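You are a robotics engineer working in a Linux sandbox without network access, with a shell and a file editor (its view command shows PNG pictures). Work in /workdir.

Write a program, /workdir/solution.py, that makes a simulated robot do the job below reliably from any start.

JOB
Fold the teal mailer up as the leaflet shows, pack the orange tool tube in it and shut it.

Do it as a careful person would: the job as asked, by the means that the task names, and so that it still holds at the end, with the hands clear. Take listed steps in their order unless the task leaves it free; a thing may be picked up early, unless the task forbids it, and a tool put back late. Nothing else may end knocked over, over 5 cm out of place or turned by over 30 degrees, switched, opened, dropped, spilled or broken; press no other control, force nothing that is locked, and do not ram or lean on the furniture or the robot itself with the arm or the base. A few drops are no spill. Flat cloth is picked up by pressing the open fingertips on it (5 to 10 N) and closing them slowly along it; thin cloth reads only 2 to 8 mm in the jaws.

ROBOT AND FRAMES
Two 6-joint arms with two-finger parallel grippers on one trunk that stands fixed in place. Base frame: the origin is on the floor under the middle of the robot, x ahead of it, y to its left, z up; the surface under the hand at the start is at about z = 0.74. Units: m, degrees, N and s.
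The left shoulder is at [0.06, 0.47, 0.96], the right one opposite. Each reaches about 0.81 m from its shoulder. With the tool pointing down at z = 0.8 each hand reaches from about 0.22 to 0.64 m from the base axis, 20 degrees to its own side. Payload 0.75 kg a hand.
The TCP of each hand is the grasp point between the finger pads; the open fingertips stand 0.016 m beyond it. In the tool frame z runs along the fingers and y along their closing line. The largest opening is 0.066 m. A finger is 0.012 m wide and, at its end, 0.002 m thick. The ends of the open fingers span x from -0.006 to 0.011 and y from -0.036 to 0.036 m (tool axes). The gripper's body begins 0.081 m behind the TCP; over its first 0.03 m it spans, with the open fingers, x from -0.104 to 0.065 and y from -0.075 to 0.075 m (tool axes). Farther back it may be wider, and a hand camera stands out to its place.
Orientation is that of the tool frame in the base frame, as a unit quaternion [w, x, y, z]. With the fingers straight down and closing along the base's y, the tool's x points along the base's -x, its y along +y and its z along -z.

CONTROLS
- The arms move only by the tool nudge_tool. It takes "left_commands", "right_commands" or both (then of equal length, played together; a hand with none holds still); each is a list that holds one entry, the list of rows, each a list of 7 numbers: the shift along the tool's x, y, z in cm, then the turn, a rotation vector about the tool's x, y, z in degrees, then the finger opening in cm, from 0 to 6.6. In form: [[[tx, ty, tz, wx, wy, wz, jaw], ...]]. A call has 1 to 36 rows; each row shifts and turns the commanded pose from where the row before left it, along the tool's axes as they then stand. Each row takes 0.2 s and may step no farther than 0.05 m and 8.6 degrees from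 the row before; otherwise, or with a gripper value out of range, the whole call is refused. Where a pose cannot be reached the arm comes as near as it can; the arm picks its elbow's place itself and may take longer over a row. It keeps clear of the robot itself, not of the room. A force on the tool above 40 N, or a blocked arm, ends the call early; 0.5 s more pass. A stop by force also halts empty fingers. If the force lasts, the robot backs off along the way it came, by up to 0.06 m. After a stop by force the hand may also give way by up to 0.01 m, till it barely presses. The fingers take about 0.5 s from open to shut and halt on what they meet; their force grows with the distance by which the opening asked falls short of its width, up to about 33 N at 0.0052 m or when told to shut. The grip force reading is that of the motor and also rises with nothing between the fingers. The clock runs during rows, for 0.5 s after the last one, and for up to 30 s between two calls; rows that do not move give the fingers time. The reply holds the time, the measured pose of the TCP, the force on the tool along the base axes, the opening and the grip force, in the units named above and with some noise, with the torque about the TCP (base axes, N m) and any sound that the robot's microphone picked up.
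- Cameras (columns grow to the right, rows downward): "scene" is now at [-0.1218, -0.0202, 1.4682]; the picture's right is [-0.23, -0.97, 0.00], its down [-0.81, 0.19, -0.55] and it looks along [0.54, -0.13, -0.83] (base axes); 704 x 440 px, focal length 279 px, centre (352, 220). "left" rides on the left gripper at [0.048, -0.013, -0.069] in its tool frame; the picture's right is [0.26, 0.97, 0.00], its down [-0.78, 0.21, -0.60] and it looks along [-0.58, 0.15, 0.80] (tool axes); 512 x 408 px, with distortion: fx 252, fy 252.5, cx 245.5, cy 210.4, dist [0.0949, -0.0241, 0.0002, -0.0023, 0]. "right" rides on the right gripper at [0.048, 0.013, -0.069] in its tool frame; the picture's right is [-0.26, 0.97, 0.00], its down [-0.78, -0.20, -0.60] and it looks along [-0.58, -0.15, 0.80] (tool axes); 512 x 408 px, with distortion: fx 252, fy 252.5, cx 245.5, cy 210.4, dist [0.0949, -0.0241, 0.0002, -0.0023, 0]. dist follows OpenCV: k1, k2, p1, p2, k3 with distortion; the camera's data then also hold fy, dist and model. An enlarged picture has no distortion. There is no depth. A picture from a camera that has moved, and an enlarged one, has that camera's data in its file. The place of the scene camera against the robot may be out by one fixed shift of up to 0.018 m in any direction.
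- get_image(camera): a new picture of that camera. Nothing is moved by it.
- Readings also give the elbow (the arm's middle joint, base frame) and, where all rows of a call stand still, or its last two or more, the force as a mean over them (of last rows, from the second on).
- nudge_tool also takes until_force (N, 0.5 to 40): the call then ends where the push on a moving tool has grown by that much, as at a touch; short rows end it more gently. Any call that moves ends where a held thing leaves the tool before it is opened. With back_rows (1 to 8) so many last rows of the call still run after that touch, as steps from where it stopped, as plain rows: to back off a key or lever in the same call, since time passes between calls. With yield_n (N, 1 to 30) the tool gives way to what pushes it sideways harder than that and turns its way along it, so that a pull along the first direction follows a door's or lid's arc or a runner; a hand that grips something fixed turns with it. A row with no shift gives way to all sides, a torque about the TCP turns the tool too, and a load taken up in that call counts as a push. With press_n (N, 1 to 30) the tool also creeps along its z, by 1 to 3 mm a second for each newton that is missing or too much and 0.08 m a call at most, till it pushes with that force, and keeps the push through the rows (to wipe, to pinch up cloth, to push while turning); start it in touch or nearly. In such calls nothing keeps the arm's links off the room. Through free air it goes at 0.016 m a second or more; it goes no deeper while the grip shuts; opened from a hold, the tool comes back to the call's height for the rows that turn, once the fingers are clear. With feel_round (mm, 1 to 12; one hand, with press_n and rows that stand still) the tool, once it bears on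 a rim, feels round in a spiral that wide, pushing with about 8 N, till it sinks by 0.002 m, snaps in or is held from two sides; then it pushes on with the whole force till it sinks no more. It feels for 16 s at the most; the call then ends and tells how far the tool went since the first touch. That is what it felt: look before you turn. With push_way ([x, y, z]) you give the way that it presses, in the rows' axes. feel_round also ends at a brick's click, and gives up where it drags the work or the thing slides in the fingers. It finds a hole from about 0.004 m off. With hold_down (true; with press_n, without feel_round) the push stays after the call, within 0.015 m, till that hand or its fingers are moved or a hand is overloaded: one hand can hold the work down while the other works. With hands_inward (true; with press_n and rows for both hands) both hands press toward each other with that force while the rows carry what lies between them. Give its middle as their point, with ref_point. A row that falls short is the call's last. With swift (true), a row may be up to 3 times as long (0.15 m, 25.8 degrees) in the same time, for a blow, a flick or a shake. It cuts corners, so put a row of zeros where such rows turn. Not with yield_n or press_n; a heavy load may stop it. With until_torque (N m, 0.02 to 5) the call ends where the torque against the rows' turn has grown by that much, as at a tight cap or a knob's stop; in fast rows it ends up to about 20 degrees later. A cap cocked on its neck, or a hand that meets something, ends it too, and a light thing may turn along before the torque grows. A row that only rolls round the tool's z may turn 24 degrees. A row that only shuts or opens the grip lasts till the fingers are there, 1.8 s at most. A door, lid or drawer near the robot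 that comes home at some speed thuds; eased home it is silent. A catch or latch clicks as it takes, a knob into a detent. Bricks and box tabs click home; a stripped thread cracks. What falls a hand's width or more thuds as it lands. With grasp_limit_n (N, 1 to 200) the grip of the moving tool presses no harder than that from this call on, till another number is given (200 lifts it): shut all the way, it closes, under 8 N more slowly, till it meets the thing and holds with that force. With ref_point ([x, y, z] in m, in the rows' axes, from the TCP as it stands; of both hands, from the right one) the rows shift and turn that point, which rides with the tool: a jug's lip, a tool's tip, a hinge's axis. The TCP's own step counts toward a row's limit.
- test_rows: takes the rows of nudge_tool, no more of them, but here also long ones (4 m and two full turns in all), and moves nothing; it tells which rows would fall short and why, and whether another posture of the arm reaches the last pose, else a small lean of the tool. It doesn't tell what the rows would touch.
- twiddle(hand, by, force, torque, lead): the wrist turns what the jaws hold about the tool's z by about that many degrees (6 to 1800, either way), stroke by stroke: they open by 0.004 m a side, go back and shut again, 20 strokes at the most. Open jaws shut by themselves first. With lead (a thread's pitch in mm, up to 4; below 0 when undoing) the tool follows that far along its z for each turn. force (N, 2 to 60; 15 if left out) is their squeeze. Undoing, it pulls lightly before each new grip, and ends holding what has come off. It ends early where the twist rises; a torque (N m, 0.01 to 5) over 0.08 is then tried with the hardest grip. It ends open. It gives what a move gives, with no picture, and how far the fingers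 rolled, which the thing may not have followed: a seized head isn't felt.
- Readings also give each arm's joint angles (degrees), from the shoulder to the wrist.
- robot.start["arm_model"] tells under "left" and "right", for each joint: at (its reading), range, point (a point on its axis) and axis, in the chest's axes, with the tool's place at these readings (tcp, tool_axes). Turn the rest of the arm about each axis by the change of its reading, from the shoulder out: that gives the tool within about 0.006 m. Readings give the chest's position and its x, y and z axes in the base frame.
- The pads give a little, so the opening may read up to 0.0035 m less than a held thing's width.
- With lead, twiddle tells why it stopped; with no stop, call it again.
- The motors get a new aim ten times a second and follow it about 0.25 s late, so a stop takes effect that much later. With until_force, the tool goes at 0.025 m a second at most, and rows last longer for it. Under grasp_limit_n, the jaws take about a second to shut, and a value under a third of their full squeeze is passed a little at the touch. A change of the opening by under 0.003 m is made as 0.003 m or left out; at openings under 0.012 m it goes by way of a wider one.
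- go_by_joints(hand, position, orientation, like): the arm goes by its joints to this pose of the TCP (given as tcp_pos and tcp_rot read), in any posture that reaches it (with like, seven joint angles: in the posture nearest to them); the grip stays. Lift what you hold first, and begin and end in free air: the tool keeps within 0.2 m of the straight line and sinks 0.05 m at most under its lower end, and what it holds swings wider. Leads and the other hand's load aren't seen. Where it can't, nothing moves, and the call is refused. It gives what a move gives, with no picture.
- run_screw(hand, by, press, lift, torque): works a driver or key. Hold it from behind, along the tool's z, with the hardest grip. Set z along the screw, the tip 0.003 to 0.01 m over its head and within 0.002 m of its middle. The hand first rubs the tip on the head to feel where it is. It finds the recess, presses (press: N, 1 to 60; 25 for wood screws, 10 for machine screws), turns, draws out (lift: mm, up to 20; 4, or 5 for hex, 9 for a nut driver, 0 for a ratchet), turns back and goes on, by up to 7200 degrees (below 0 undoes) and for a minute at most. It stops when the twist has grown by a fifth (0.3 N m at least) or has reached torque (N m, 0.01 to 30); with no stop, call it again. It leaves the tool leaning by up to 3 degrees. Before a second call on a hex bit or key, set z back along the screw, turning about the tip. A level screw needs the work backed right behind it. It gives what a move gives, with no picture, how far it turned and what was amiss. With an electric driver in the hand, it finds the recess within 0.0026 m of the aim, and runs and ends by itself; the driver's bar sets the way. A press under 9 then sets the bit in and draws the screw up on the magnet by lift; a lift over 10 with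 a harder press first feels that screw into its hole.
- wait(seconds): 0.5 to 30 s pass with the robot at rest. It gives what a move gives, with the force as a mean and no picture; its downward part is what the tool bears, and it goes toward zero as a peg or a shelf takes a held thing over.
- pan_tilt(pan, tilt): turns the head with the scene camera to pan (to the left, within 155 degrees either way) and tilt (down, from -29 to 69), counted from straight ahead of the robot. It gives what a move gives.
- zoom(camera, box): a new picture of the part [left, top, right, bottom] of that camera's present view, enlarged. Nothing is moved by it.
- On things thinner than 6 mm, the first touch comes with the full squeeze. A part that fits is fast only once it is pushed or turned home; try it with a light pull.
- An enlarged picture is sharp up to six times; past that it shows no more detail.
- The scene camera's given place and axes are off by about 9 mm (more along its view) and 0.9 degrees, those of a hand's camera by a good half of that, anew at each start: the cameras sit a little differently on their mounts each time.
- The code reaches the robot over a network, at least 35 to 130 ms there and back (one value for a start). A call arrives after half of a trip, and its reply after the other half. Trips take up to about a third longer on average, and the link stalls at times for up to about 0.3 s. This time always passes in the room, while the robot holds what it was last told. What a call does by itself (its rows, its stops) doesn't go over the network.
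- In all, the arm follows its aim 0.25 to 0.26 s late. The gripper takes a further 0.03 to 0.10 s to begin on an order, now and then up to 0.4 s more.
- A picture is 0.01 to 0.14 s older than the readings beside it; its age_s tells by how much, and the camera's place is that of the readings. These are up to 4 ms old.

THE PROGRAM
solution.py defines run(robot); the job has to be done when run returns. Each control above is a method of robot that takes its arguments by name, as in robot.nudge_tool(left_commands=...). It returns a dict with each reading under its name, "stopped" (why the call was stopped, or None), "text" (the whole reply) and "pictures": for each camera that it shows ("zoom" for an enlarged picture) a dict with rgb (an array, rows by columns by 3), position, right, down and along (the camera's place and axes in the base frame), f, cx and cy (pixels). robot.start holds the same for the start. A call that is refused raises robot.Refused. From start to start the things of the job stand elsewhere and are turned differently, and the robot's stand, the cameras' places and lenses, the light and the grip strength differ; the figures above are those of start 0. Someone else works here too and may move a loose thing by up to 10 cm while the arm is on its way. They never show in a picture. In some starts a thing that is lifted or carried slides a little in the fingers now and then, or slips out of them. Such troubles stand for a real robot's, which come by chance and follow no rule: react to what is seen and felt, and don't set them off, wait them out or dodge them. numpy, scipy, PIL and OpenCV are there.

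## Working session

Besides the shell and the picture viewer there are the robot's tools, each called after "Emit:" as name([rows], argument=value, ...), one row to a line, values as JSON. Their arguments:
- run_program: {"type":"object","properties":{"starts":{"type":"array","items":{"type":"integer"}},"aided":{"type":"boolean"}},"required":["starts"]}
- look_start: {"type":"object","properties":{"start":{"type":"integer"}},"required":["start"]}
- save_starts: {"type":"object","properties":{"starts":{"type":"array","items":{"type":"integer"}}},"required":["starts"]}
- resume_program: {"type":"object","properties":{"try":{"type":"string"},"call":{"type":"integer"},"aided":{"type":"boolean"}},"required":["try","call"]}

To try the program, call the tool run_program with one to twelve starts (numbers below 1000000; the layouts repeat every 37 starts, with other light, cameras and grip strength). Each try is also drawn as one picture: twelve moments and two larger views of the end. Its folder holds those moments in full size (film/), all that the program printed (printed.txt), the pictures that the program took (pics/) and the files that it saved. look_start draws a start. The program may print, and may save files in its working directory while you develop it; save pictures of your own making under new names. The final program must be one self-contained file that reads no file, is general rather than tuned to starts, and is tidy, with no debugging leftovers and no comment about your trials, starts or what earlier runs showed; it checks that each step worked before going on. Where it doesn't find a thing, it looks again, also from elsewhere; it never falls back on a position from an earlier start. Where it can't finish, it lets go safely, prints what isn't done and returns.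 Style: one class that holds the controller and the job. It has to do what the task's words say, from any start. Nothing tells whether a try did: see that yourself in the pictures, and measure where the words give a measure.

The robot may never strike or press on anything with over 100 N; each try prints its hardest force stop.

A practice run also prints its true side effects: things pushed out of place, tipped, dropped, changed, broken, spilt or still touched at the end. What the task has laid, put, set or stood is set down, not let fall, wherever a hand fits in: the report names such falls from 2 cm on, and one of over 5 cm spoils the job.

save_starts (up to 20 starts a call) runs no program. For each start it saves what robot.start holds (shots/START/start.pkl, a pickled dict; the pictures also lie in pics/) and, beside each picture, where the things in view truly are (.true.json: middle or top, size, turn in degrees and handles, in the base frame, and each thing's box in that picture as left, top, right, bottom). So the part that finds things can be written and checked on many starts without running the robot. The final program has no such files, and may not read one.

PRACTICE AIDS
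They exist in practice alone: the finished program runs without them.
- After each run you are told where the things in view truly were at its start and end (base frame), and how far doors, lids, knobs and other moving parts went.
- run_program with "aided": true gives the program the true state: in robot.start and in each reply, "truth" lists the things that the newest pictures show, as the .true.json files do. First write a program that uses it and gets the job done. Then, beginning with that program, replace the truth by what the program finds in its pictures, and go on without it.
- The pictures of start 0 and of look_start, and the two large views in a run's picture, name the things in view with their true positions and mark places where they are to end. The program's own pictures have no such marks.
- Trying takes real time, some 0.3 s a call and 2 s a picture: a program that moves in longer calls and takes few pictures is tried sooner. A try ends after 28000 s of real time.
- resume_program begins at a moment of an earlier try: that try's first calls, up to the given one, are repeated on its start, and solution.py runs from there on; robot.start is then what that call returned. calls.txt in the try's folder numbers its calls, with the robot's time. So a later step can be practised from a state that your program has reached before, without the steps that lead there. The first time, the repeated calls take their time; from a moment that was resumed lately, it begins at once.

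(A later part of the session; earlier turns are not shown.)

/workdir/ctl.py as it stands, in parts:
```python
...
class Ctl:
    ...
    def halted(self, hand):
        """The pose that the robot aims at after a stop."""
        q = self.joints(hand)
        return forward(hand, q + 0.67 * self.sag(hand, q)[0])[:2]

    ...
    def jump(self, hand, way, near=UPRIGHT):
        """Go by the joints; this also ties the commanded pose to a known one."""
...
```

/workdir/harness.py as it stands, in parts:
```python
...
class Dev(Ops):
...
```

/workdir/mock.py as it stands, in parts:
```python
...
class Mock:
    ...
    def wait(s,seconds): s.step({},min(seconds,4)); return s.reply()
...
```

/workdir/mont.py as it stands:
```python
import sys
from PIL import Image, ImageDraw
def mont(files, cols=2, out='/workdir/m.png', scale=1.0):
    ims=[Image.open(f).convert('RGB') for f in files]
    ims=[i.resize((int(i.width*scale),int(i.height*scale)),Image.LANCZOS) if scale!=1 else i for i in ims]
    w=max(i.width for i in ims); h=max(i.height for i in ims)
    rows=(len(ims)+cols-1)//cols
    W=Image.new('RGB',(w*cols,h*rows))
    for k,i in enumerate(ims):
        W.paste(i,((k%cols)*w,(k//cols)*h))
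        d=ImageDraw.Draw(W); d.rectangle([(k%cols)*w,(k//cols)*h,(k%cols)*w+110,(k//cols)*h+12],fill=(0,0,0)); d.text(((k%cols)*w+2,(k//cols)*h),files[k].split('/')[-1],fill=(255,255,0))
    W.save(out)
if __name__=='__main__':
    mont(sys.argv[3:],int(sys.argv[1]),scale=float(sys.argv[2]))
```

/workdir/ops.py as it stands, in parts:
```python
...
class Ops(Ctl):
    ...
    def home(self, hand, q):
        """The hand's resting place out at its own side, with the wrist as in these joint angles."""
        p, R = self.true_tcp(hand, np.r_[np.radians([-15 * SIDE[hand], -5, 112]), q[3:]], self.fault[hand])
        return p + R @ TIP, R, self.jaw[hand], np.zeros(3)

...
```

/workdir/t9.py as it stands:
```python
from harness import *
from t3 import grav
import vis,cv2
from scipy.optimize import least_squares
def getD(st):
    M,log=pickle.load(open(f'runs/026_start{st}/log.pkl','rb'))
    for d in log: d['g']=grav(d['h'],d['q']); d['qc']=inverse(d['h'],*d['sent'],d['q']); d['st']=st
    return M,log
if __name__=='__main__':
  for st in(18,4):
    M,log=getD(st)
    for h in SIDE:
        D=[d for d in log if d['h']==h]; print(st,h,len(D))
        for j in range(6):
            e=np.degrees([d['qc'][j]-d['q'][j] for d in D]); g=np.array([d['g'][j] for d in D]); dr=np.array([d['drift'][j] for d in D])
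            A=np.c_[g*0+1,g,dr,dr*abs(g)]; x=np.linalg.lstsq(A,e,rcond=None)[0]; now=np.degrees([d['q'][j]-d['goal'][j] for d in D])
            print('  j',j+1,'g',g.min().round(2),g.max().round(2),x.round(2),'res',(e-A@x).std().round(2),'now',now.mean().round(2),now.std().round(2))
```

View /workdir/runs/054_start18/film.png

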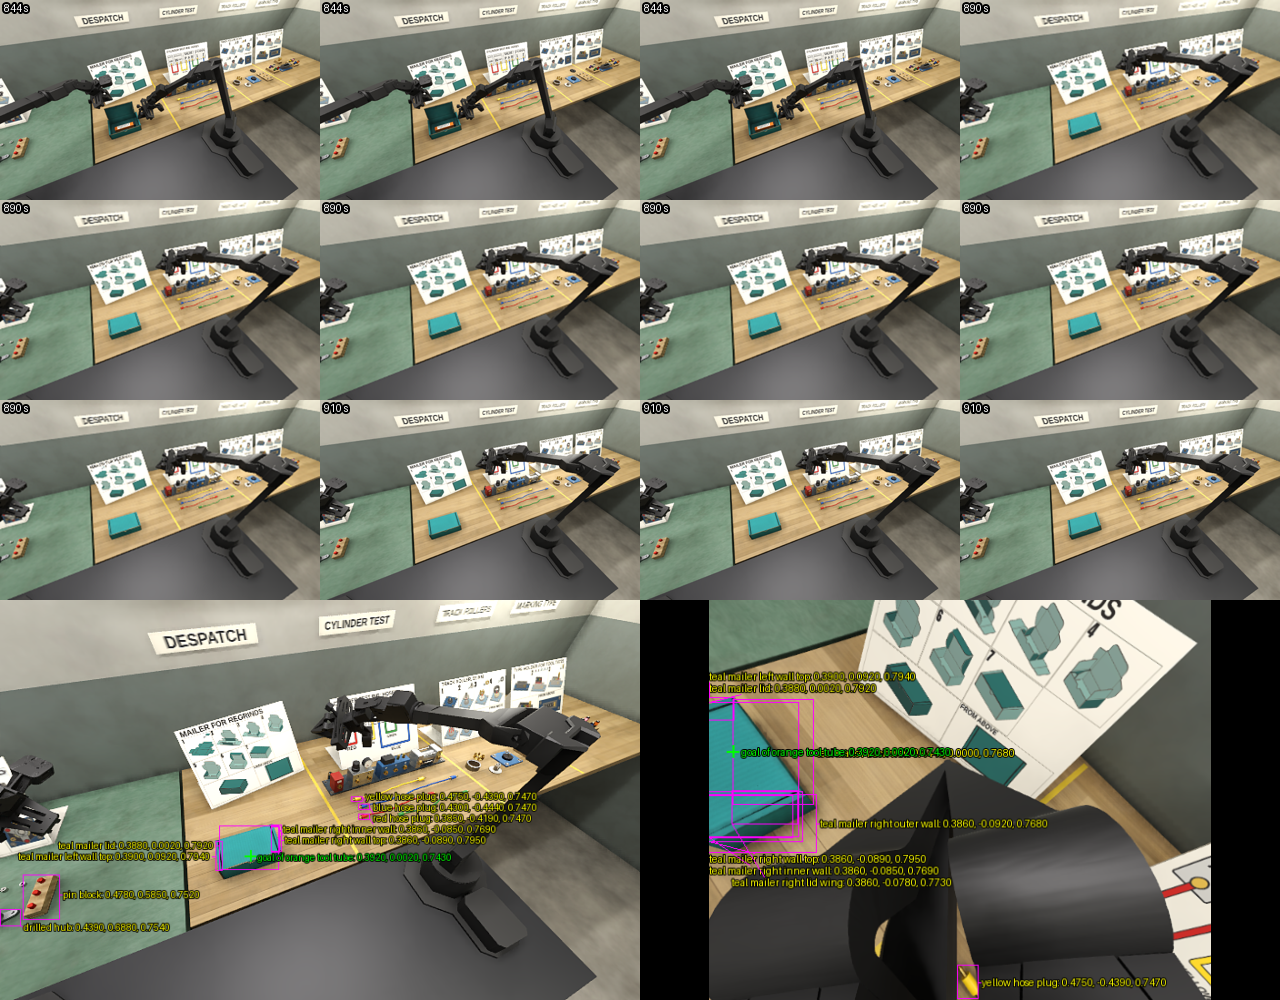

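```bash
cd /workdir
cp ops.py ops_v2.py; cp ctl.py ctl_v2.py; ls runs/054_start18 runs/054_start18/pics | head -60; cat t11.py; cat t12.py
```

```text
runs/054_start18:
calls.txt
film
film.png
pics
printed.txt
solution.py

runs/054_start18/pics:
576_zoom.json
576_zoom.png
579_zoom.json
579_zoom.png
581_zoom.json
581_zoom.png
583_zoom.json
583_zoom.png
585_zoom.json
585_zoom.png
587_zoom.json
587_zoom.png
589_zoom.json
589_zoom.png
591_zoom.json
591_zoom.png
593_zoom.json
593_zoom.png
597_zoom.json
597_zoom.png
600_zoom.json
600_zoom.png
603_zoom.json
603_zoom.png
606_zoom.json
606_zoom.png
610_zoom.json
610_zoom.png
612_zoom.json
612_zoom.png
614_zoom.json
614_zoom.png
616_zoom.json
616_zoom.png
618_zoom.json
618_zoom.png
623_zoom.json
623_zoom.png
625_zoom.json
625_zoom.png
from t9 import *
from scipy.spatial.transform import Rotation as Ro
def model(x,u,d):
    """camera pose in base from per-arm x (6 offsets, 6 mount) and universal u"""
    h=d['h']; g=d['g']; dq=x[:6]+u[:6]*g+u[6:12]*np.tanh(g/[.05,.3,.3,.05,.05,.02])+u[12:18]*d['drift']
    p,R=forward(h,d['q']+dq)[:2]
    return p+R@(d['mp']+x[6:9]),R@Ro.from_rotvec(x[9:12]).as_matrix()@d['mR']
def resid(x,u,D):
    r=[]
    for d in D:
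        p,R=model(x,u,d); r.append(np.r_[1000*(p-d['pw']),np.degrees(rotvec(R@d['Rw'].T))*3])
    return np.array(r)
if __name__=='__main__':
  out={}; u=np.zeros(18); u[5]=np.radians(-5.5)
  for st in(18,4):
    (o,A),log=getD(st); o=o+[0,0,0.003]
    for h in SIDE:
        D=[d for d in log if d['h']==h]; x=np.zeros(12)
        for d in D:
            d['c']['rgb']=cv2.imdecode(d['c']['rgb'],1)
            for k in('position','right','down','along'): d['c'][k]=np.array(d['c'][k])
            p,R=forward(h,d['q'])[:2]; pc,Rc=vis.campose(d['c']); d['mp']=R.T@(pc-p); d['mR']=R.T@Rc
        for rng in((40,30,20,12,6,4,3),(16,10,6,4,3,3),(6,4,3,3)):
            for d in D:
                p,R=model(x,u,d); p,R,i=vis.fit(d['c'],A.T@(p-o),A.T@R,rng); d['pw'],d['Rw']=o+A@p,A@R; d['n']=(abs(i['r'])<0.7).sum(); d['res']=np.median(abs(i['r'])) if len(i['r']) else 9
                d['sig']=1000*np.sqrt(np.trace(np.linalg.inv(i['H'])[:3,:3]))*0.5
            G=[d for d in D if d['n']>80 and d['res']<0.4 and d['sig']<1.5]
            f=least_squares(lambda x:np.r_[resid(x,u,G).ravel(),x*10],x,loss='soft_l1'); x=f.x
        print(st,h,len(G),len(D),resid(x,u,G).std(0).round(2),np.degrees(x[:6]).round(1),(1000*x[6:9]).round(1),np.degrees(x[9:]).round(1))
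        for d in G: d['c']={k:v for k,v in d['c'].items() if k!='rgb'}
        out[st,h]=G,x
  pickle.dump(out,open('cal2.pkl','wb'))
from t11 import *
out=pickle.load(open('cal2.pkl','rb')); C={}
def mod(z,d):
    p,R=forward(d['h'],d['q']+z[:6])[:2]; B=Ro.from_rotvec(z[15:18]).as_matrix(); p=B@(p-shoulder(d['h']))+shoulder(d['h'])+z[12:15]; R=B@R
    return p+R@(d['mp']+z[6:9]),R@Ro.from_rotvec(z[9:12]).as_matrix()@d['mR']
def rr(z,G): return np.array([np.r_[1000*(p-d['pw']),np.degrees(rotvec(R@d['Rw'].T))*6] for d in G for p,R in[mod(z,d)]])
S=np.r_[np.radians([.5,1,1,2,2,3]),[.005]*3,np.radians([.5]*3),[.005]*3,np.radians([.5]*3)]
for k,(G,x) in out.items():
    z=least_squares(lambda z:np.r_[rr(z,G).ravel(),z/S],np.zeros(18),x_scale=S).x
    print(k,rr(z,G).std(0).round(2),np.degrees(z[:6]).round(1),(1000*z[6:9]).round(1),np.degrees(z[9:12]).round(1),(1000*z[12:15]).round(1),np.degrees(z[15:]).round(2)); C[k]=z
pickle.dump(C,open('cal3.pkl','wb'))
```

```bash
cd /workdir; cat > solution.py <<'E'
import sys,time,os; sys.path.insert(0,'/workdir')
from harness import *
def run(robot):
    t0=time.time(); s=Dev(robot)
    for h in('right','left'): s.jump(h,s.home(h,np.radians([0,0,0,0,70,0])))
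    robot.wait(seconds=20); t1=time.time()
    c=robot.get_image(camera='scene'); t2=time.time()
    c=robot.zoom(camera='scene',box=[100,150,400,338]); t3=time.time()
    c=robot.get_image(camera='left'); t4=time.time()
    print(round(t0%1000),c['t'],np.diff([t0,t1,t2,t3,t4]).round(1),os.cpu_count())
E
```

```text
(no output)
```

Emit:
run_program(starts=[0,1,2,3,4,5])

```text
start 0: the program crashed; ended at 24 s after 6 calls; force stops 0; side effects: none; picture: runs/055_start0/film.png
truly, at the start (base frame, m): teal mailer middle [0.336, -0.045, 0.741], turned -96.0 degrees; orange tool tube middle [0.52, 0.147, 0.753], turned -12.0 degrees; teal mailer inside top [0.34, -0.046, 0.743], turned -96.0 degrees; drilled hub middle [0.439, 0.688, 0.754], turned -110.0 degrees; pin block middle [0.478, 0.585, 0.752], turned -90.0 degrees; teal mailer right outer wall middle [0.323, -0.165, 0.741], turned to -0.0 degrees (shut 90.0, open 0.0); teal mailer right wall top middle [0.32, -0.194, 0.741], turned to 0.0 degrees (shut 90.0, open 0.0); teal mailer right inner wall middle [0.317, -0.224, 0.741], turned to 0.0 degrees (shut 90.0, open 0.0); teal mailer right front ear middle [0.242, -0.151, 0.741], turned to -0.0 degrees (shut 90.0, open 0.0); teal mailer right back ear middle [0.405, -0.168, 0.741], turned to 0.0 degrees (shut 90.0, open 0.0); teal mailer front wall middle [0.254, -0.037, 0.741], turned to 0.0 degrees (shut 90.0, open 0.0); studded hub middle [0.457, 0.967, 0.764], turned -76.0 degrees; teal mailer back wall middle [0.419, -0.054, 0.741], turned to -0.0 degrees (shut 90.0, open 0.0); teal mailer right lid wing middle [0.49, -0.164, 0.741], turned to 0.0 degrees (shut 90.0, open 0.0); teal mailer lid middle [0.499, -0.063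, 0.741], turned to -0.0 degrees (shut 90.0, open 0.0); teal mailer left outer wall middle [0.349, 0.074, 0.741], turned to -0.0 degrees (shut 90.0, open 0.0)
truly, at the end (base frame, m): teal mailer middle [0.336, -0.045, 0.741], turned -96.0 degrees; orange tool tube middle [0.52, 0.147, 0.753], turned -12.0 degrees; teal mailer inside top [0.34, -0.046, 0.743], turned -96.0 degrees; red hose plug middle [0.384, -0.419, 0.747], turned 0.0 degrees; blue hose plug middle [0.429, -0.444, 0.747], turned 0.0 degrees; yellow hose plug middle [0.474, -0.439, 0.747], turned 0.0 degrees; green hose plug middle [0.339, -0.549, 0.747], turned 0.0 degrees; teal mailer right inner wall middle [0.317, -0.224, 0.741], turned to 0.0 degrees (shut 90.0, open 0.0); teal mailer right wall top middle [0.32, -0.194, 0.741], turned to 0.0 degrees (shut 90.0, open 0.0); pin block middle [0.478, 0.585, 0.752], turned -90.0 degrees; teal mailer right back ear middle [0.405, -0.168, 0.741], turned to 0.0 degrees (shut 90.0, open 0.0); teal mailer right outer wall middle [0.323, -0.165, 0.741], turned to -0.0 degrees (shut 90.0, open 0.0); teal mailer right lid wing middle [0.49, -0.164, 0.741], turned to 0.0 degrees (shut 90.0, open 0.0); teal mailer left inner wall middle [0.355, 0.133, 0.741], turned to 0.0 degrees (shut 90.0, open 0.0); teal mailer right front ear middle [0.242, -0.151, 0.741], turned to -0.0 degrees (shut 90.0, open 0.0); teal mailer left wall top middle [0.352, 0.104, 0.741], turned to 0.0 degrees (shut 90.0, open 0.0)
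truly, parts that move: teal mailer right outer wall turns from 90 (shut) to 0 (open) degrees: -0 at the start, -0 to -0 on the way, -0 at the end; teal mailer right wall top turns from 90 (shut) to 0 (open) degrees: 0 at the start, 0 to 0 on the way, 0 at the end; teal mailer right inner wall turns from 90 (shut) to 0 (open) degrees: 0 at the start, 0 to 0 on the way, 0 at the end; teal mailer right front ear turns from 90 (shut) to 0 (open) degrees: -0 at the start, -0 to -0 on the way, -0 at the end; teal mailer right back ear turns from 90 (shut) to 0 (open) degrees: 0 at the start, 0 to 0 on the way, 0 at the end; teal mailer front wall turns from 90 (shut) to 0 (open) degrees: 0 at the start, 0 to 0 on the way, 0 at the end; teal mailer back wall turns from 90 (shut) to 0 (open) degrees: -0 at the start, -0 to -0 on the way, -0 at the end; teal mailer right lid wing turns from 90 (shut) to 0 (open) degrees: 0 at the start, 0 to 0 on the way, 0 at the end
Traceback (most recent call last):
  File "solution.py", line 10, in run
    print(round(t0%1000),c['t'],np.diff([t0,t1,t2,t3,t4]).round(1),os.cpu_count())
                         ~^^^^^
KeyError: 't'

start 1: the program crashed; ended at 24 s after 6 calls; force stops 0; side effects: none; picture: runs/055_start1/film.png
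truly, at the start (base frame, m): teal mailer middle [0.359, -0.017, 0.741], turned -93.0 degrees; orange tool tube middle [0.469, 0.235, 0.753], turned -21.0 degrees; teal mailer inside top [0.363, -0.017, 0.743], turned -93.0 degrees; teal mailer front wall middle [0.277, -0.013, 0.741], turned to 0.0 degrees (shut 90.0, open 0.0); teal mailer right front ear middle [0.272, -0.127, 0.741], turned to -0.0 degrees (shut 90.0, open 0.0); teal mailer right outer wall middle [0.353, -0.136, 0.741], turned to -0.0 degrees (shut 90.0, open 0.0); teal mailer right wall top middle [0.352, -0.166, 0.741], turned to 0.0 degrees (shut 90.0, open 0.0); teal mailer right inner wall middle [0.35, -0.196, 0.741], turned to 0.0 degrees (shut 90.0, open 0.0); teal mailer left front ear middle [0.283, 0.102, 0.741], turned to -0.0 degrees (shut 90.0, open 0.0); teal mailer right back ear middle [0.435, -0.135, 0.741], turned to 0.0 degrees (shut 90.0, open 0.0); teal mailer back wall middle [0.442, -0.021, 0.741], turned to -0.0 degrees (shut 90.0, open 0.0); teal mailer left inner wall middle [0.368, 0.162, 0.741], turned to 0.0 degrees (shut 90.0, open 0.0); teal mailer left wall top middle [0.367, 0.133, 0.741], turned to 0.0 degrees (shut 90.0, open 0.0); teal mailer left outer wall middle [0.365, 0.103, 0.741], turned to -0.0 degrees (shut 90.0, open 0.0); teal mailer left back ear middle [0.446, 0.094, 0.741], turned to 0.0 degrees (shut 90.0, open 0.0); red hose plug middle [0.284, -0.319, 0.747], turned 0.0 degrees
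truly, at the end (base frame, m): teal mailer middle [0.359, -0.017, 0.741], turned -93.0 degrees; orange tool tube middle [0.469, 0.235, 0.753], turned -21.0 degrees; teal mailer inside top [0.363, -0.017, 0.743], turned -93.0 degrees; yellow hose plug middle [0.374, -0.339, 0.747], turned 0.0 degrees; blue hose plug middle [0.329, -0.344, 0.747], turned 0.0 degrees; red hose plug middle [0.284, -0.319, 0.747], turned 0.0 degrees; green hose plug middle [0.239, -0.449, 0.747], turned 0.0 degrees; teal mailer right inner wall middle [0.35, -0.196, 0.741], turned to 0.0 degrees (shut 90.0, open 0.0); teal mailer right wall top middle [0.352, -0.166, 0.741], turned to 0.0 degrees (shut 90.0, open 0.0); teal mailer left inner wall middle [0.368, 0.162, 0.741], turned to 0.0 degrees (shut 90.0, open 0.0); teal mailer right outer wall middle [0.353, -0.136, 0.741], turned to -0.0 degrees (shut 90.0, open 0.0); teal mailer left wall top middle [0.367, 0.133, 0.741], turned to 0.0 degrees (shut 90.0, open 0.0); teal mailer right back ear middle [0.435, -0.135, 0.741], turned to 0.0 degrees (shut 90.0, open 0.0); hose chart middle [0.657, -0.575, 0.873], turned -90.0 degrees; teal mailer right front ear middle [0.272, -0.127, 0.741], turned to -0.0 degrees (shut 90.0, open 0.0); teal mailer left outer wall middle [0.365, 0.103, 0.741], turned to -0.0 degrees (shut 90.0, open 0.0)
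truly, parts that move: teal mailer front wall turns from 90 (shut) to 0 (open) degrees: 0 at the start, 0 to 0 on the way, 0 at the end; teal mailer right front ear turns from 90 (shut) to 0 (open) degrees: -0 at the start, -0 to -0 on the way, -0 at the end; teal mailer right outer wall turns from 90 (shut) to 0 (open) degrees: -0 at the start, -0 to -0 on the way, -0 at the end; teal mailer right wall top turns from 90 (shut) to 0 (open) degrees: 0 at the start, 0 to 0 on the way, 0 at the end; teal mailer right inner wall turns from 90 (shut) to 0 (open) degrees: 0 at the start, 0 to 0 on the way, 0 at the end; teal mailer left front ear turns from 90 (shut) to 0 (open) degrees: -0 at the start, -0 to -0 on the way, -0 at the end; teal mailer right back ear turns from 90 (shut) to 0 (open) degrees: 0 at the start, 0 to 0 on the way, 0 at the end; teal mailer back wall turns from 90 (shut) to 0 (open) degrees: -0 at the start, -0 to -0 on the way, -0 at the end
Traceback (most recent call last):
  File "solution.py", line 10, in run
    print(round(t0%1000),c['t'],np.diff([t0,t1,t2,t3,t4]).round(1),os.cpu_count())
                         ~^^^^^
KeyError: 't'

start 2: the program crashed; ended at 24 s after 6 calls; force stops 0; side effects: none; picture: runs/055_start2/film.png
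truly, at the start (base frame, m): teal mailer middle [0.255, -0.02, 0.742], turned -112.0 degrees; orange tool tube middle [0.431, 0.122, 0.755], turned 177.0 degrees; teal mailer inside top [0.258, -0.022, 0.743], turned -112.0 degrees; teal mailer right lid wing middle [0.371, -0.176, 0.741], turned to 0.0 degrees (shut 90.0, open 0.0); teal mailer lid middle [0.407, -0.081, 0.742], turned to -0.0 degrees (shut 90.0, open 0.0); teal mailer tuck flap middle [0.48, -0.11, 0.742], turned to -0.0 degrees (shut 90.0, open 0.0); teal mailer right back ear middle [0.288, -0.157, 0.741], turned to 0.0 degrees (shut 90.0, open 0.0); teal mailer back wall middle [0.332, -0.051, 0.742], turned to 0.0 degrees (shut 90.0, open 0.0); teal mailer left inner wall middle [0.321, 0.146, 0.742], turned to 0.0 degrees (shut 90.0, open 0.0); teal mailer left wall top middle [0.31, 0.119, 0.742], turned to -0.0 degrees (shut 90.0, open 0.0); teal mailer left outer wall middle [0.299, 0.091, 0.742], turned to -0.0 degrees (shut 90.0, open 0.0); teal mailer left back ear middle [0.373, 0.056, 0.742], turned to 0.0 degrees (shut 90.0, open 0.0); teal mailer left lid wing middle [0.446, 0.013, 0.742], turned to 0.0 degrees (shut 90.0, open 0.0); teal mailer left front ear middle [0.221, 0.117, 0.742], turned to -0.0 degrees (shut 90.0, open 0.0); teal mailer right outer wall middle [0.21, -0.132, 0.742], turned to -0.0 degrees (shut 90.0, open 0.0); teal mailer right inner wall middle [0.188, -0.187, 0.742], turned to -0.0 degrees (shut 90.0, open 0.0)
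truly, at the end (base frame, m): teal mailer middle [0.255, -0.02, 0.742], turned -112.0 degrees; orange tool tube middle [0.431, 0.122, 0.755], turned 177.0 degrees; teal mailer inside top [0.258, -0.022, 0.743], turned -112.0 degrees; yellow hose plug middle [0.374, -0.439, 0.747], turned 0.0 degrees; blue hose plug middle [0.329, -0.444, 0.747], turned 0.0 degrees; red hose plug middle [0.284, -0.419, 0.747], turned 0.0 degrees; pin block middle [0.378, 0.585, 0.752], turned -90.0 degrees; teal mailer right lid wing middle [0.371, -0.176, 0.741], turned to 0.0 degrees (shut 90.0, open 0.0); green hose plug middle [0.239, -0.549, 0.747], turned 0.0 degrees; teal mailer right back ear middle [0.288, -0.157, 0.741], turned to 0.0 degrees (shut 90.0, open 0.0); teal mailer left inner wall middle [0.321, 0.146, 0.742], turned to 0.0 degrees (shut 90.0, open 0.0); teal mailer right inner wall middle [0.188, -0.187, 0.742], turned to -0.0 degrees (shut 90.0, open 0.0); teal mailer left wall top middle [0.31, 0.119, 0.742], turned to -0.0 degrees (shut 90.0, open 0.0); teal mailer right wall top middle [0.199, -0.159, 0.742], turned to -0.0 degrees (shut 90.0, open 0.0); drilled hub middle [0.339, 0.688, 0.754], turned -110.0 degrees; teal mailer tuck flap middle [0.48, -0.11, 0.742], turned to -0.0 degrees (shut 90.0, open 0.0)
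truly, parts that move: teal mailer right lid wing turns from 90 (shut) to 0 (open) degrees: 0 at the start, 0 to 0 on the way, 0 at the end; teal mailer lid turns from 90 (shut) to 0 (open) degrees: -0 at the start, -0 to -0 on the way, -0 at the end; teal mailer tuck flap turns from 90 (shut) to 0 (open) degrees: -0 at the start, -0 to -0 on the way, -0 at the end; teal mailer right back ear turns from 90 (shut) to 0 (open) degrees: 0 at the start, 0 to 0 on the way, 0 at the end; teal mailer back wall turns from 90 (shut) to 0 (open) degrees: 0 at the start, 0 to 0 on the way, 0 at the end; teal mailer left inner wall turns from 90 (shut) to 0 (open) degrees: 0 at the start, 0 to 0 on the way, 0 at the end; teal mailer left wall top turns from 90 (shut) to 0 (open) degrees: -0 at the start, -0 to -0 on the way, -0 at the end; teal mailer left outer wall turns from 90 (shut) to 0 (open) degrees: -0 at the start, -0 to -0 on the way, -0 at the end
Traceback (most recent call last):
  File "solution.py", line 10, in run
    print(round(t0%1000),c['t'],np.diff([t0,t1,t2,t3,t4]).round(1),os.cpu_count())
                         ~^^^^^
KeyError: 't'

start 3: the program crashed; ended at 24 s after 6 calls; force stops 0; side effects: none; picture: runs/055_start3/film.png
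truly, at the start (base frame, m): teal mailer middle [0.289, 0.02, 0.742], turned -70.0 degrees; orange tool tube middle [0.508, 0.075, 0.756], turned -139.0 degrees; teal mailer inside top [0.293, 0.022, 0.743], turned -70.0 degrees; teal mailer right outer wall middle [0.331, -0.092, 0.742], turned to 0.0 degrees (shut 90.0, open 0.0); teal mailer right wall top middle [0.341, -0.121, 0.742], turned to -0.0 degrees (shut 90.0, open 0.0); teal mailer right back ear middle [0.406, -0.059, 0.742], turned to 0.0 degrees (shut 90.0, open 0.0); teal mailer right inner wall middle [0.351, -0.148, 0.742], turned to -0.0 degrees (shut 90.0, open 0.0); teal mailer right front ear middle [0.252, -0.116, 0.741], turned to 0.0 degrees (shut 90.0, open 0.0); teal mailer back wall middle [0.368, 0.049, 0.742], turned to -0.0 degrees (shut 90.0, open 0.0); teal mailer front wall middle [0.212, -0.008, 0.742], turned to 0.0 degrees (shut 90.0, open 0.0); teal mailer right lid wing middle [0.48, -0.018, 0.742], turned to 0.0 degrees (shut 90.0, open 0.0); teal mailer lid middle [0.444, 0.077, 0.741], turned to -0.0 degrees (shut 90.0, open 0.0); teal mailer left outer wall middle [0.248, 0.133, 0.742], turned to -0.0 degrees (shut 90.0, open 0.0); teal mailer left back ear middle [0.327, 0.156, 0.742], turned to 0.0 degrees (shut 90.0, open 0.0); teal mailer left lid wing middle [0.41, 0.172, 0.742], turned to 0.0 degrees (shut 90.0, open 0.0); teal mailer tuck flap middle [0.517, 0.103, 0.741], turned to 0.0 degrees (shut 90.0, open 0.0)
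truly, at the end (base frame, m): teal mailer middle [0.289, 0.02, 0.742], turned -70.0 degrees; orange tool tube middle [0.508, 0.075, 0.756], turned -139.0 degrees; teal mailer inside top [0.293, 0.022, 0.743], turned -70.0 degrees; red hose plug middle [0.334, -0.469, 0.747], turned 0.0 degrees; blue hose plug middle [0.379, -0.494, 0.747], turned 0.0 degrees; yellow hose plug middle [0.424, -0.489, 0.747], turned 0.0 degrees; pin block middle [0.428, 0.535, 0.752], turned -90.0 degrees; teal mailer left lid wing middle [0.41, 0.172, 0.742], turned to 0.0 degrees (shut 90.0, open 0.0); green hose plug middle [0.289, -0.599, 0.747], turned 0.0 degrees; teal mailer left back ear middle [0.327, 0.156, 0.742], turned to 0.0 degrees (shut 90.0, open 0.0); teal mailer right inner wall middle [0.351, -0.148, 0.742], turned to -0.0 degrees (shut 90.0, open 0.0); drilled hub middle [0.389, 0.638, 0.754], turned -110.0 degrees; teal mailer left inner wall middle [0.228, 0.188, 0.742], turned to -0.0 degrees (shut 90.0, open 0.0); teal mailer left wall top middle [0.238, 0.161, 0.742], turned to -0.0 degrees (shut 90.0, open 0.0); teal mailer right wall top middle [0.341, -0.121, 0.742], turned to -0.0 degrees (shut 90.0, open 0.0); teal mailer left outer wall middle [0.248, 0.133, 0.742], turned to -0.0 degrees (shut 90.0, open 0.0)
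truly, parts that move: teal mailer right outer wall turns from 90 (shut) to 0 (open) degrees: 0 at the start, 0 to 0 on the way, 0 at the end; teal mailer right wall top turns from 90 (shut) to 0 (open) degrees: -0 at the start, -0 to -0 on the way, -0 at the end; teal mailer right back ear turns from 90 (shut) to 0 (open) degrees: 0 at the start, 0 to 0 on the way, 0 at the end; teal mailer right inner wall turns from 90 (shut) to 0 (open) degrees: -0 at the start, -0 to -0 on the way, -0 at the end; teal mailer right front ear turns from 90 (shut) to 0 (open) degrees: 0 at the start, 0 to 0 on the way, 0 at the end; teal mailer back wall turns from 90 (shut) to 0 (open) degrees: -0 at the start, -0 to -0 on the way, -0 at the end; teal mailer front wall turns from 90 (shut) to 0 (open) degrees: 0 at the start, 0 to 0 on the way, 0 at the end; teal mailer right lid wing turns from 90 (shut) to 0 (open) degrees: 0 at the start, 0 to 0 on the way, 0 at the end
Traceback (most recent call last):
  File "solution.py", line 10, in run
    print(round(t0%1000),c['t'],np.diff([t0,t1,t2,t3,t4]).round(1),os.cpu_count())
                         ~^^^^^
KeyError: 't'

start 4: the program crashed; ended at 24 s after 6 calls; force stops 0; side effects: none; picture: runs/055_start4/film.png
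truly, at the start (base frame, m): teal mailer middle [0.338, -0.158, 0.741], turned -99.0 degrees; orange tool tube middle [0.588, 0.007, 0.753], turned 170.0 degrees; teal mailer inside top [0.342, -0.158, 0.743], turned -99.0 degrees; drilled hub middle [0.439, 0.588, 0.754], turned -110.0 degrees; pin block middle [0.478, 0.485, 0.752], turned -90.0 degrees; studded hub middle [0.457, 0.867, 0.764], turned -76.0 degrees; teal mailer right outer wall middle [0.319, -0.276, 0.741], turned to -0.0 degrees (shut 90.0, open 0.0); teal mailer right wall top middle [0.315, -0.306, 0.741], turned to 0.0 degrees (shut 90.0, open 0.0); teal mailer right back ear middle [0.401, -0.284, 0.741], turned to 0.0 degrees (shut 90.0, open 0.0); teal mailer right inner wall middle [0.31, -0.335, 0.741], turned to 0.0 degrees (shut 90.0, open 0.0); teal mailer right front ear middle [0.24, -0.258, 0.741], turned to -0.0 degrees (shut 90.0, open 0.0); teal mailer back wall middle [0.421, -0.171, 0.741], turned to -0.0 degrees (shut 90.0, open 0.0); teal mailer front wall middle [0.257, -0.145, 0.741], turned to 0.0 degrees (shut 90.0, open 0.0); teal mailer right lid wing middle [0.486, -0.284, 0.741], turned to 0.0 degrees (shut 90.0, open 0.0); bushed flex ring middle [0.568, 0.855, 0.746], turned -65.0 degrees; teal mailer lid middle [0.501, -0.184, 0.741], turned to -0.0 degrees (shut 90.0, open 0.0)
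truly, at the end (base frame, m): teal mailer middle [0.338, -0.158, 0.741], turned -99.0 degrees; orange tool tube middle [0.588, 0.007, 0.753], turned 170.0 degrees; teal mailer inside top [0.342, -0.158, 0.743], turned -99.0 degrees; teal mailer right inner wall middle [0.31, -0.335, 0.741], turned to 0.0 degrees (shut 90.0, open 0.0); teal mailer right wall top middle [0.315, -0.306, 0.741], turned to 0.0 degrees (shut 90.0, open 0.0); teal mailer right back ear middle [0.401, -0.284, 0.741], turned to 0.0 degrees (shut 90.0, open 0.0); red hose plug middle [0.385, -0.519, 0.747], turned 0.0 degrees; pin block middle [0.478, 0.485, 0.752], turned -90.0 degrees; teal mailer right outer wall middle [0.319, -0.276, 0.741], turned to -0.0 degrees (shut 90.0, open 0.0); teal mailer right lid wing middle [0.486, -0.284, 0.741], turned to 0.0 degrees (shut 90.0, open 0.0); blue hose plug middle [0.43, -0.544, 0.747], turned 0.0 degrees; yellow hose plug middle [0.475, -0.539, 0.747], turned 0.0 degrees; teal mailer right front ear middle [0.24, -0.258, 0.741], turned to -0.0 degrees (shut 90.0, open 0.0); drilled hub middle [0.439, 0.588, 0.754], turned -110.0 degrees; teal mailer back wall middle [0.421, -0.171, 0.741], turned to -0.0 degrees (shut 90.0, open 0.0); teal mailer lid middle [0.501, -0.184, 0.741], turned to -0.0 degrees (shut 90.0, open 0.0)
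truly, parts that move: teal mailer right outer wall turns from 90 (shut) to 0 (open) degrees: -0 at the start, -0 to -0 on the way, -0 at the end; teal mailer right wall top turns from 90 (shut) to 0 (open) degrees: 0 at the start, 0 to 0 on the way, 0 at the end; teal mailer right back ear turns from 90 (shut) to 0 (open) degrees: 0 at the start, 0 to 0 on the way, 0 at the end; teal mailer right inner wall turns from 90 (shut) to 0 (open) degrees: 0 at the start, 0 to 0 on the way, 0 at the end; teal mailer right front ear turns from 90 (shut) to 0 (open) degrees: -0 at the start, -0 to -0 on the way, -0 at the end; teal mailer back wall turns from 90 (shut) to 0 (open) degrees: -0 at the start, -0 to -0 on the way, -0 at the end; teal mailer front wall turns from 90 (shut) to 0 (open) degrees: 0 at the start, 0 to 0 on the way, 0 at the end; teal mailer right lid wing turns from 90 (shut) to 0 (open) degrees: 0 at the start, 0 to 0 on the way, 0 at the end
Traceback (most recent call last):
  File "solution.py", line 10, in run
    print(round(t0%1000),c['t'],np.diff([t0,t1,t2,t3,t4]).round(1),os.cpu_count())
                         ~^^^^^
KeyError: 't'

start 5: the program crashed; ended at 24 s after 6 calls; force stops 0; side effects: none; picture: runs/055_start5/film.png
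truly, at the start (base frame, m): teal mailer middle [0.279, -0.017, 0.742], turned -78.0 degrees; orange tool tube middle [0.539, 0.054, 0.756], turned -9.0 degrees; teal mailer inside top [0.283, -0.016, 0.743], turned -78.0 degrees; teal mailer left back ear middle [0.335, 0.112, 0.742], turned to -0.0 degrees (shut 90.0, open 0.0); teal mailer left wall top middle [0.247, 0.129, 0.742], turned to -0.0 degrees (shut 90.0, open 0.0); teal mailer left outer wall middle [0.254, 0.1, 0.742], turned to -0.0 degrees (shut 90.0, open 0.0); teal mailer left inner wall middle [0.241, 0.158, 0.742], turned to 0.0 degrees (shut 90.0, open 0.0); teal mailer left lid wing middle [0.42, 0.116, 0.742], turned to 0.0 degrees (shut 90.0, open 0.0); teal mailer right outer wall middle [0.304, -0.135, 0.742], turned to -0.0 degrees (shut 90.0, open 0.0); teal mailer right wall top middle [0.31, -0.164, 0.742], turned to -0.0 degrees (shut 90.0, open 0.0); teal mailer right inner wall middle [0.316, -0.192, 0.742], turned to -0.0 degrees (shut 90.0, open 0.0); teal mailer back wall middle [0.36, 0.0, 0.742], turned to 0.0 degrees (shut 90.0, open 0.0); teal mailer right back ear middle [0.383, -0.112, 0.742], turned to -0.0 degrees (shut 90.0, open 0.0); teal mailer right front ear middle [0.223, -0.146, 0.742], turned to -0.0 degrees (shut 90.0, open 0.0); teal mailer lid middle [0.44, 0.017, 0.742], turned to 0.0 degrees (shut 90.0, open 0.0); teal mailer right lid wing middle [0.462, -0.081, 0.742], turned to -0.0 degrees (shut 90.0, open 0.0)
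truly, at the end (base frame, m): teal mailer middle [0.279, -0.017, 0.742], turned -78.0 degrees; orange tool tube middle [0.539, 0.054, 0.756], turned -9.0 degrees; teal mailer inside top [0.283, -0.016, 0.743], turned -78.0 degrees; red hose plug middle [0.334, -0.469, 0.747], turned 0.0 degrees; blue hose plug middle [0.379, -0.494, 0.747], turned 0.0 degrees; yellow hose plug middle [0.424, -0.489, 0.747], turned 0.0 degrees; pin block middle [0.428, 0.535, 0.752], turned -90.0 degrees; teal mailer right inner wall middle [0.316, -0.192, 0.742], turned to -0.0 degrees (shut 90.0, open 0.0); teal mailer right wall top middle [0.31, -0.164, 0.742], turned to -0.0 degrees (shut 90.0, open 0.0); drilled hub middle [0.389, 0.638, 0.754], turned -110.0 degrees; teal mailer right outer wall middle [0.304, -0.135, 0.742], turned to -0.0 degrees (shut 90.0, open 0.0); teal mailer left inner wall middle [0.241, 0.158, 0.742], turned to 0.0 degrees (shut 90.0, open 0.0); teal mailer right back ear middle [0.383, -0.112, 0.742], turned to -0.0 degrees (shut 90.0, open 0.0); teal mailer left lid wing middle [0.42, 0.116, 0.742], turned to 0.0 degrees (shut 90.0, open 0.0); teal mailer left back ear middle [0.335, 0.112, 0.742], turned to -0.0 degrees (shut 90.0, open 0.0); teal mailer right front ear middle [0.223, -0.146, 0.742], turned to -0.0 degrees (shut 90.0, open 0.0)
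truly, parts that move: teal mailer left back ear turns from 90 (shut) to 0 (open) degrees: -0 at the start, -0 to -0 on the way, -0 at the end; teal mailer left wall top turns from 90 (shut) to 0 (open) degrees: -0 at the start, -0 to -0 on the way, -0 at the end; teal mailer left outer wall turns from 90 (shut) to 0 (open) degrees: -0 at the start, -0 to -0 on the way, -0 at the end; teal mailer left inner wall turns from 90 (shut) to 0 (open) degrees: 0 at the start, 0 to 0 on the way, 0 at the end; teal mailer left lid wing turns from 90 (shut) to 0 (open) degrees: 0 at the start, 0 to 0 on the way, 0 at the end; teal mailer right outer wall turns from 90 (shut) to 0 (open) degrees: -0 at the start, -0 to -0 on the way, -0 at the end; teal mailer right wall top turns from 90 (shut) to 0 (open) degrees: -0 at the start, -0 to -0 on the way, -0 at the end; teal mailer right inner wall turns from 90 (shut) to 0 (open) degrees: -0 at the start, -0 to -0 on the way, -0 at the end
Traceback (most recent call last):
  File "solution.py", line 10, in run
    print(round(t0%1000),c['t'],np.diff([t0,t1,t2,t3,t4]).round(1),os.cpu_count())
                         ~^^^^^
KeyError: 't'
```

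```bash
cd /workdir; for i in 0 1 2 3 4 5; do stat -c '%y %n' runs/055_start$i/solution.py runs/055_start$i/pics/*.png runs/055_start$i/film.png | cut -c12-21,36-; done; cat runs/055_start0/calls.txt | cut -c1-150; nproc; free -g
```

```text
02:36:46.3 runs/055_start0/solution.py
00:00:00.0 runs/055_start0/pics/000_left.png
00:00:00.0 runs/055_start0/pics/000_right.png
00:00:00.0 runs/055_start0/pics/000_scene.png
00:00:00.0 runs/055_start0/pics/005_scene.png
00:00:00.0 runs/055_start0/pics/006_zoom.png
00:00:00.0 runs/055_start0/pics/007_left.png
00:00:00.0 runs/055_start0/film.png
02:36:44.0 runs/055_start1/solution.py
00:00:00.0 runs/055_start1/pics/000_left.png
00:00:00.0 runs/055_start1/pics/000_right.png
00:00:00.0 runs/055_start1/pics/000_scene.png
00:00:00.0 runs/055_start1/pics/005_scene.png
00:00:00.0 runs/055_start1/pics/006_zoom.png
00:00:00.0 runs/055_start1/pics/007_left.png
00:00:00.0 runs/055_start1/film.png
02:36:43.3 runs/055_start2/solution.py
00:00:00.0 runs/055_start2/pics/000_left.png
00:00:00.0 runs/055_start2/pics/000_right.png
00:00:00.0 runs/055_start2/pics/000_scene.png
00:00:00.0 runs/055_start2/pics/005_scene.png
00:00:00.0 runs/055_start2/pics/006_zoom.png
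00:00:00.0 runs/055_start2/pics/007_left.png
00:00:00.0 runs/055_start2/film.png
02:37:08.5 runs/055_start3/solution.py
00:00:00.0 runs/055_start3/pics/000_left.png
00:00:00.0 runs/055_start3/pics/000_right.png
00:00:00.0 runs/055_start3/pics/000_scene.png
00:00:00.0 runs/055_start3/pics/005_scene.png
00:00:00.0 runs/055_start3/pics/006_zoom.png
00:00:00.0 runs/055_start3/pics/007_left.png
00:00:00.0 runs/055_start3/film.png
02:36:46.9 runs/055_start4/solution.py
00:00:00.0 runs/055_start4/pics/000_left.png
00:00:00.0 runs/055_start4/pics/000_right.png
00:00:00.0 runs/055_start4/pics/000_scene.png
00:00:00.0 runs/055_start4/pics/005_scene.png
00:00:00.0 runs/055_start4/pics/006_zoom.png
00:00:00.0 runs/055_start4/pics/007_left.png
00:00:00.0 runs/055_start4/film.png
02:37:08.0 runs/055_start5/solution.py
00:00:00.0 runs/055_start5/pics/000_left.png
00:00:00.0 runs/055_start5/pics/000_right.png
00:00:00.0 runs/055_start5/pics/000_scene.png
00:00:00.0 runs/055_start5/pics/005_scene.png
00:00:00.0 runs/055_start5/pics/006_zoom.png
00:00:00.0 runs/055_start5/pics/007_left.png
00:00:00.0 runs/055_start5/film.png
1 1.5 s go_by_joints
2 3.4 s go_by_joints
3 24.0 s wait
4 24.1 s get_image
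5 24.2 s zoom
6 24.2 s get_image
2
               total        used        free      shared  buff/cache   available
Mem:               3           0           3           0           0           3
Swap:              0           0           0
```

```bash
cd /workdir; for r in 040 043 046 047 048 054; do echo $r $(ls runs/${r}_start18/pics/*.png | wc -l) $(ls runs/${r}_start18/pics | grep png | sed -n '1p;$p'); done; cat runs/054_start18/pics/625_zoom.json; python mont.py 2 1 $(ls runs/040_start18/pics/*zoom.png | tail -1) $(ls runs/043_start18/pics/*zoom.png | tail -1) $(ls runs/047_start18/pics/*zoom.png | tail -1) runs/054_start18/pics/625_zoom.png
```

```text
040 27 000_left.png 169_zoom.png
043 22 279_zoom.png 364_zoom.png
046 8 417_zoom.png 436_zoom.png
047 16 437_zoom.png 485_zoom.png
048 37 487_zoom.png 602_zoom.png
054 20 576_zoom.png 625_zoom.png
{"position": [-0.1131, -0.04, 1.4857], "right": [-0.3913, -0.9203, 0.0], "down": [-0.6607, 0.2809, -0.6961], "along": [0.6406, -0.2724, -0.7179], "f": 2028.1, "cx": 950.4, "cy": -165.7, "age_s": 0.045}
```

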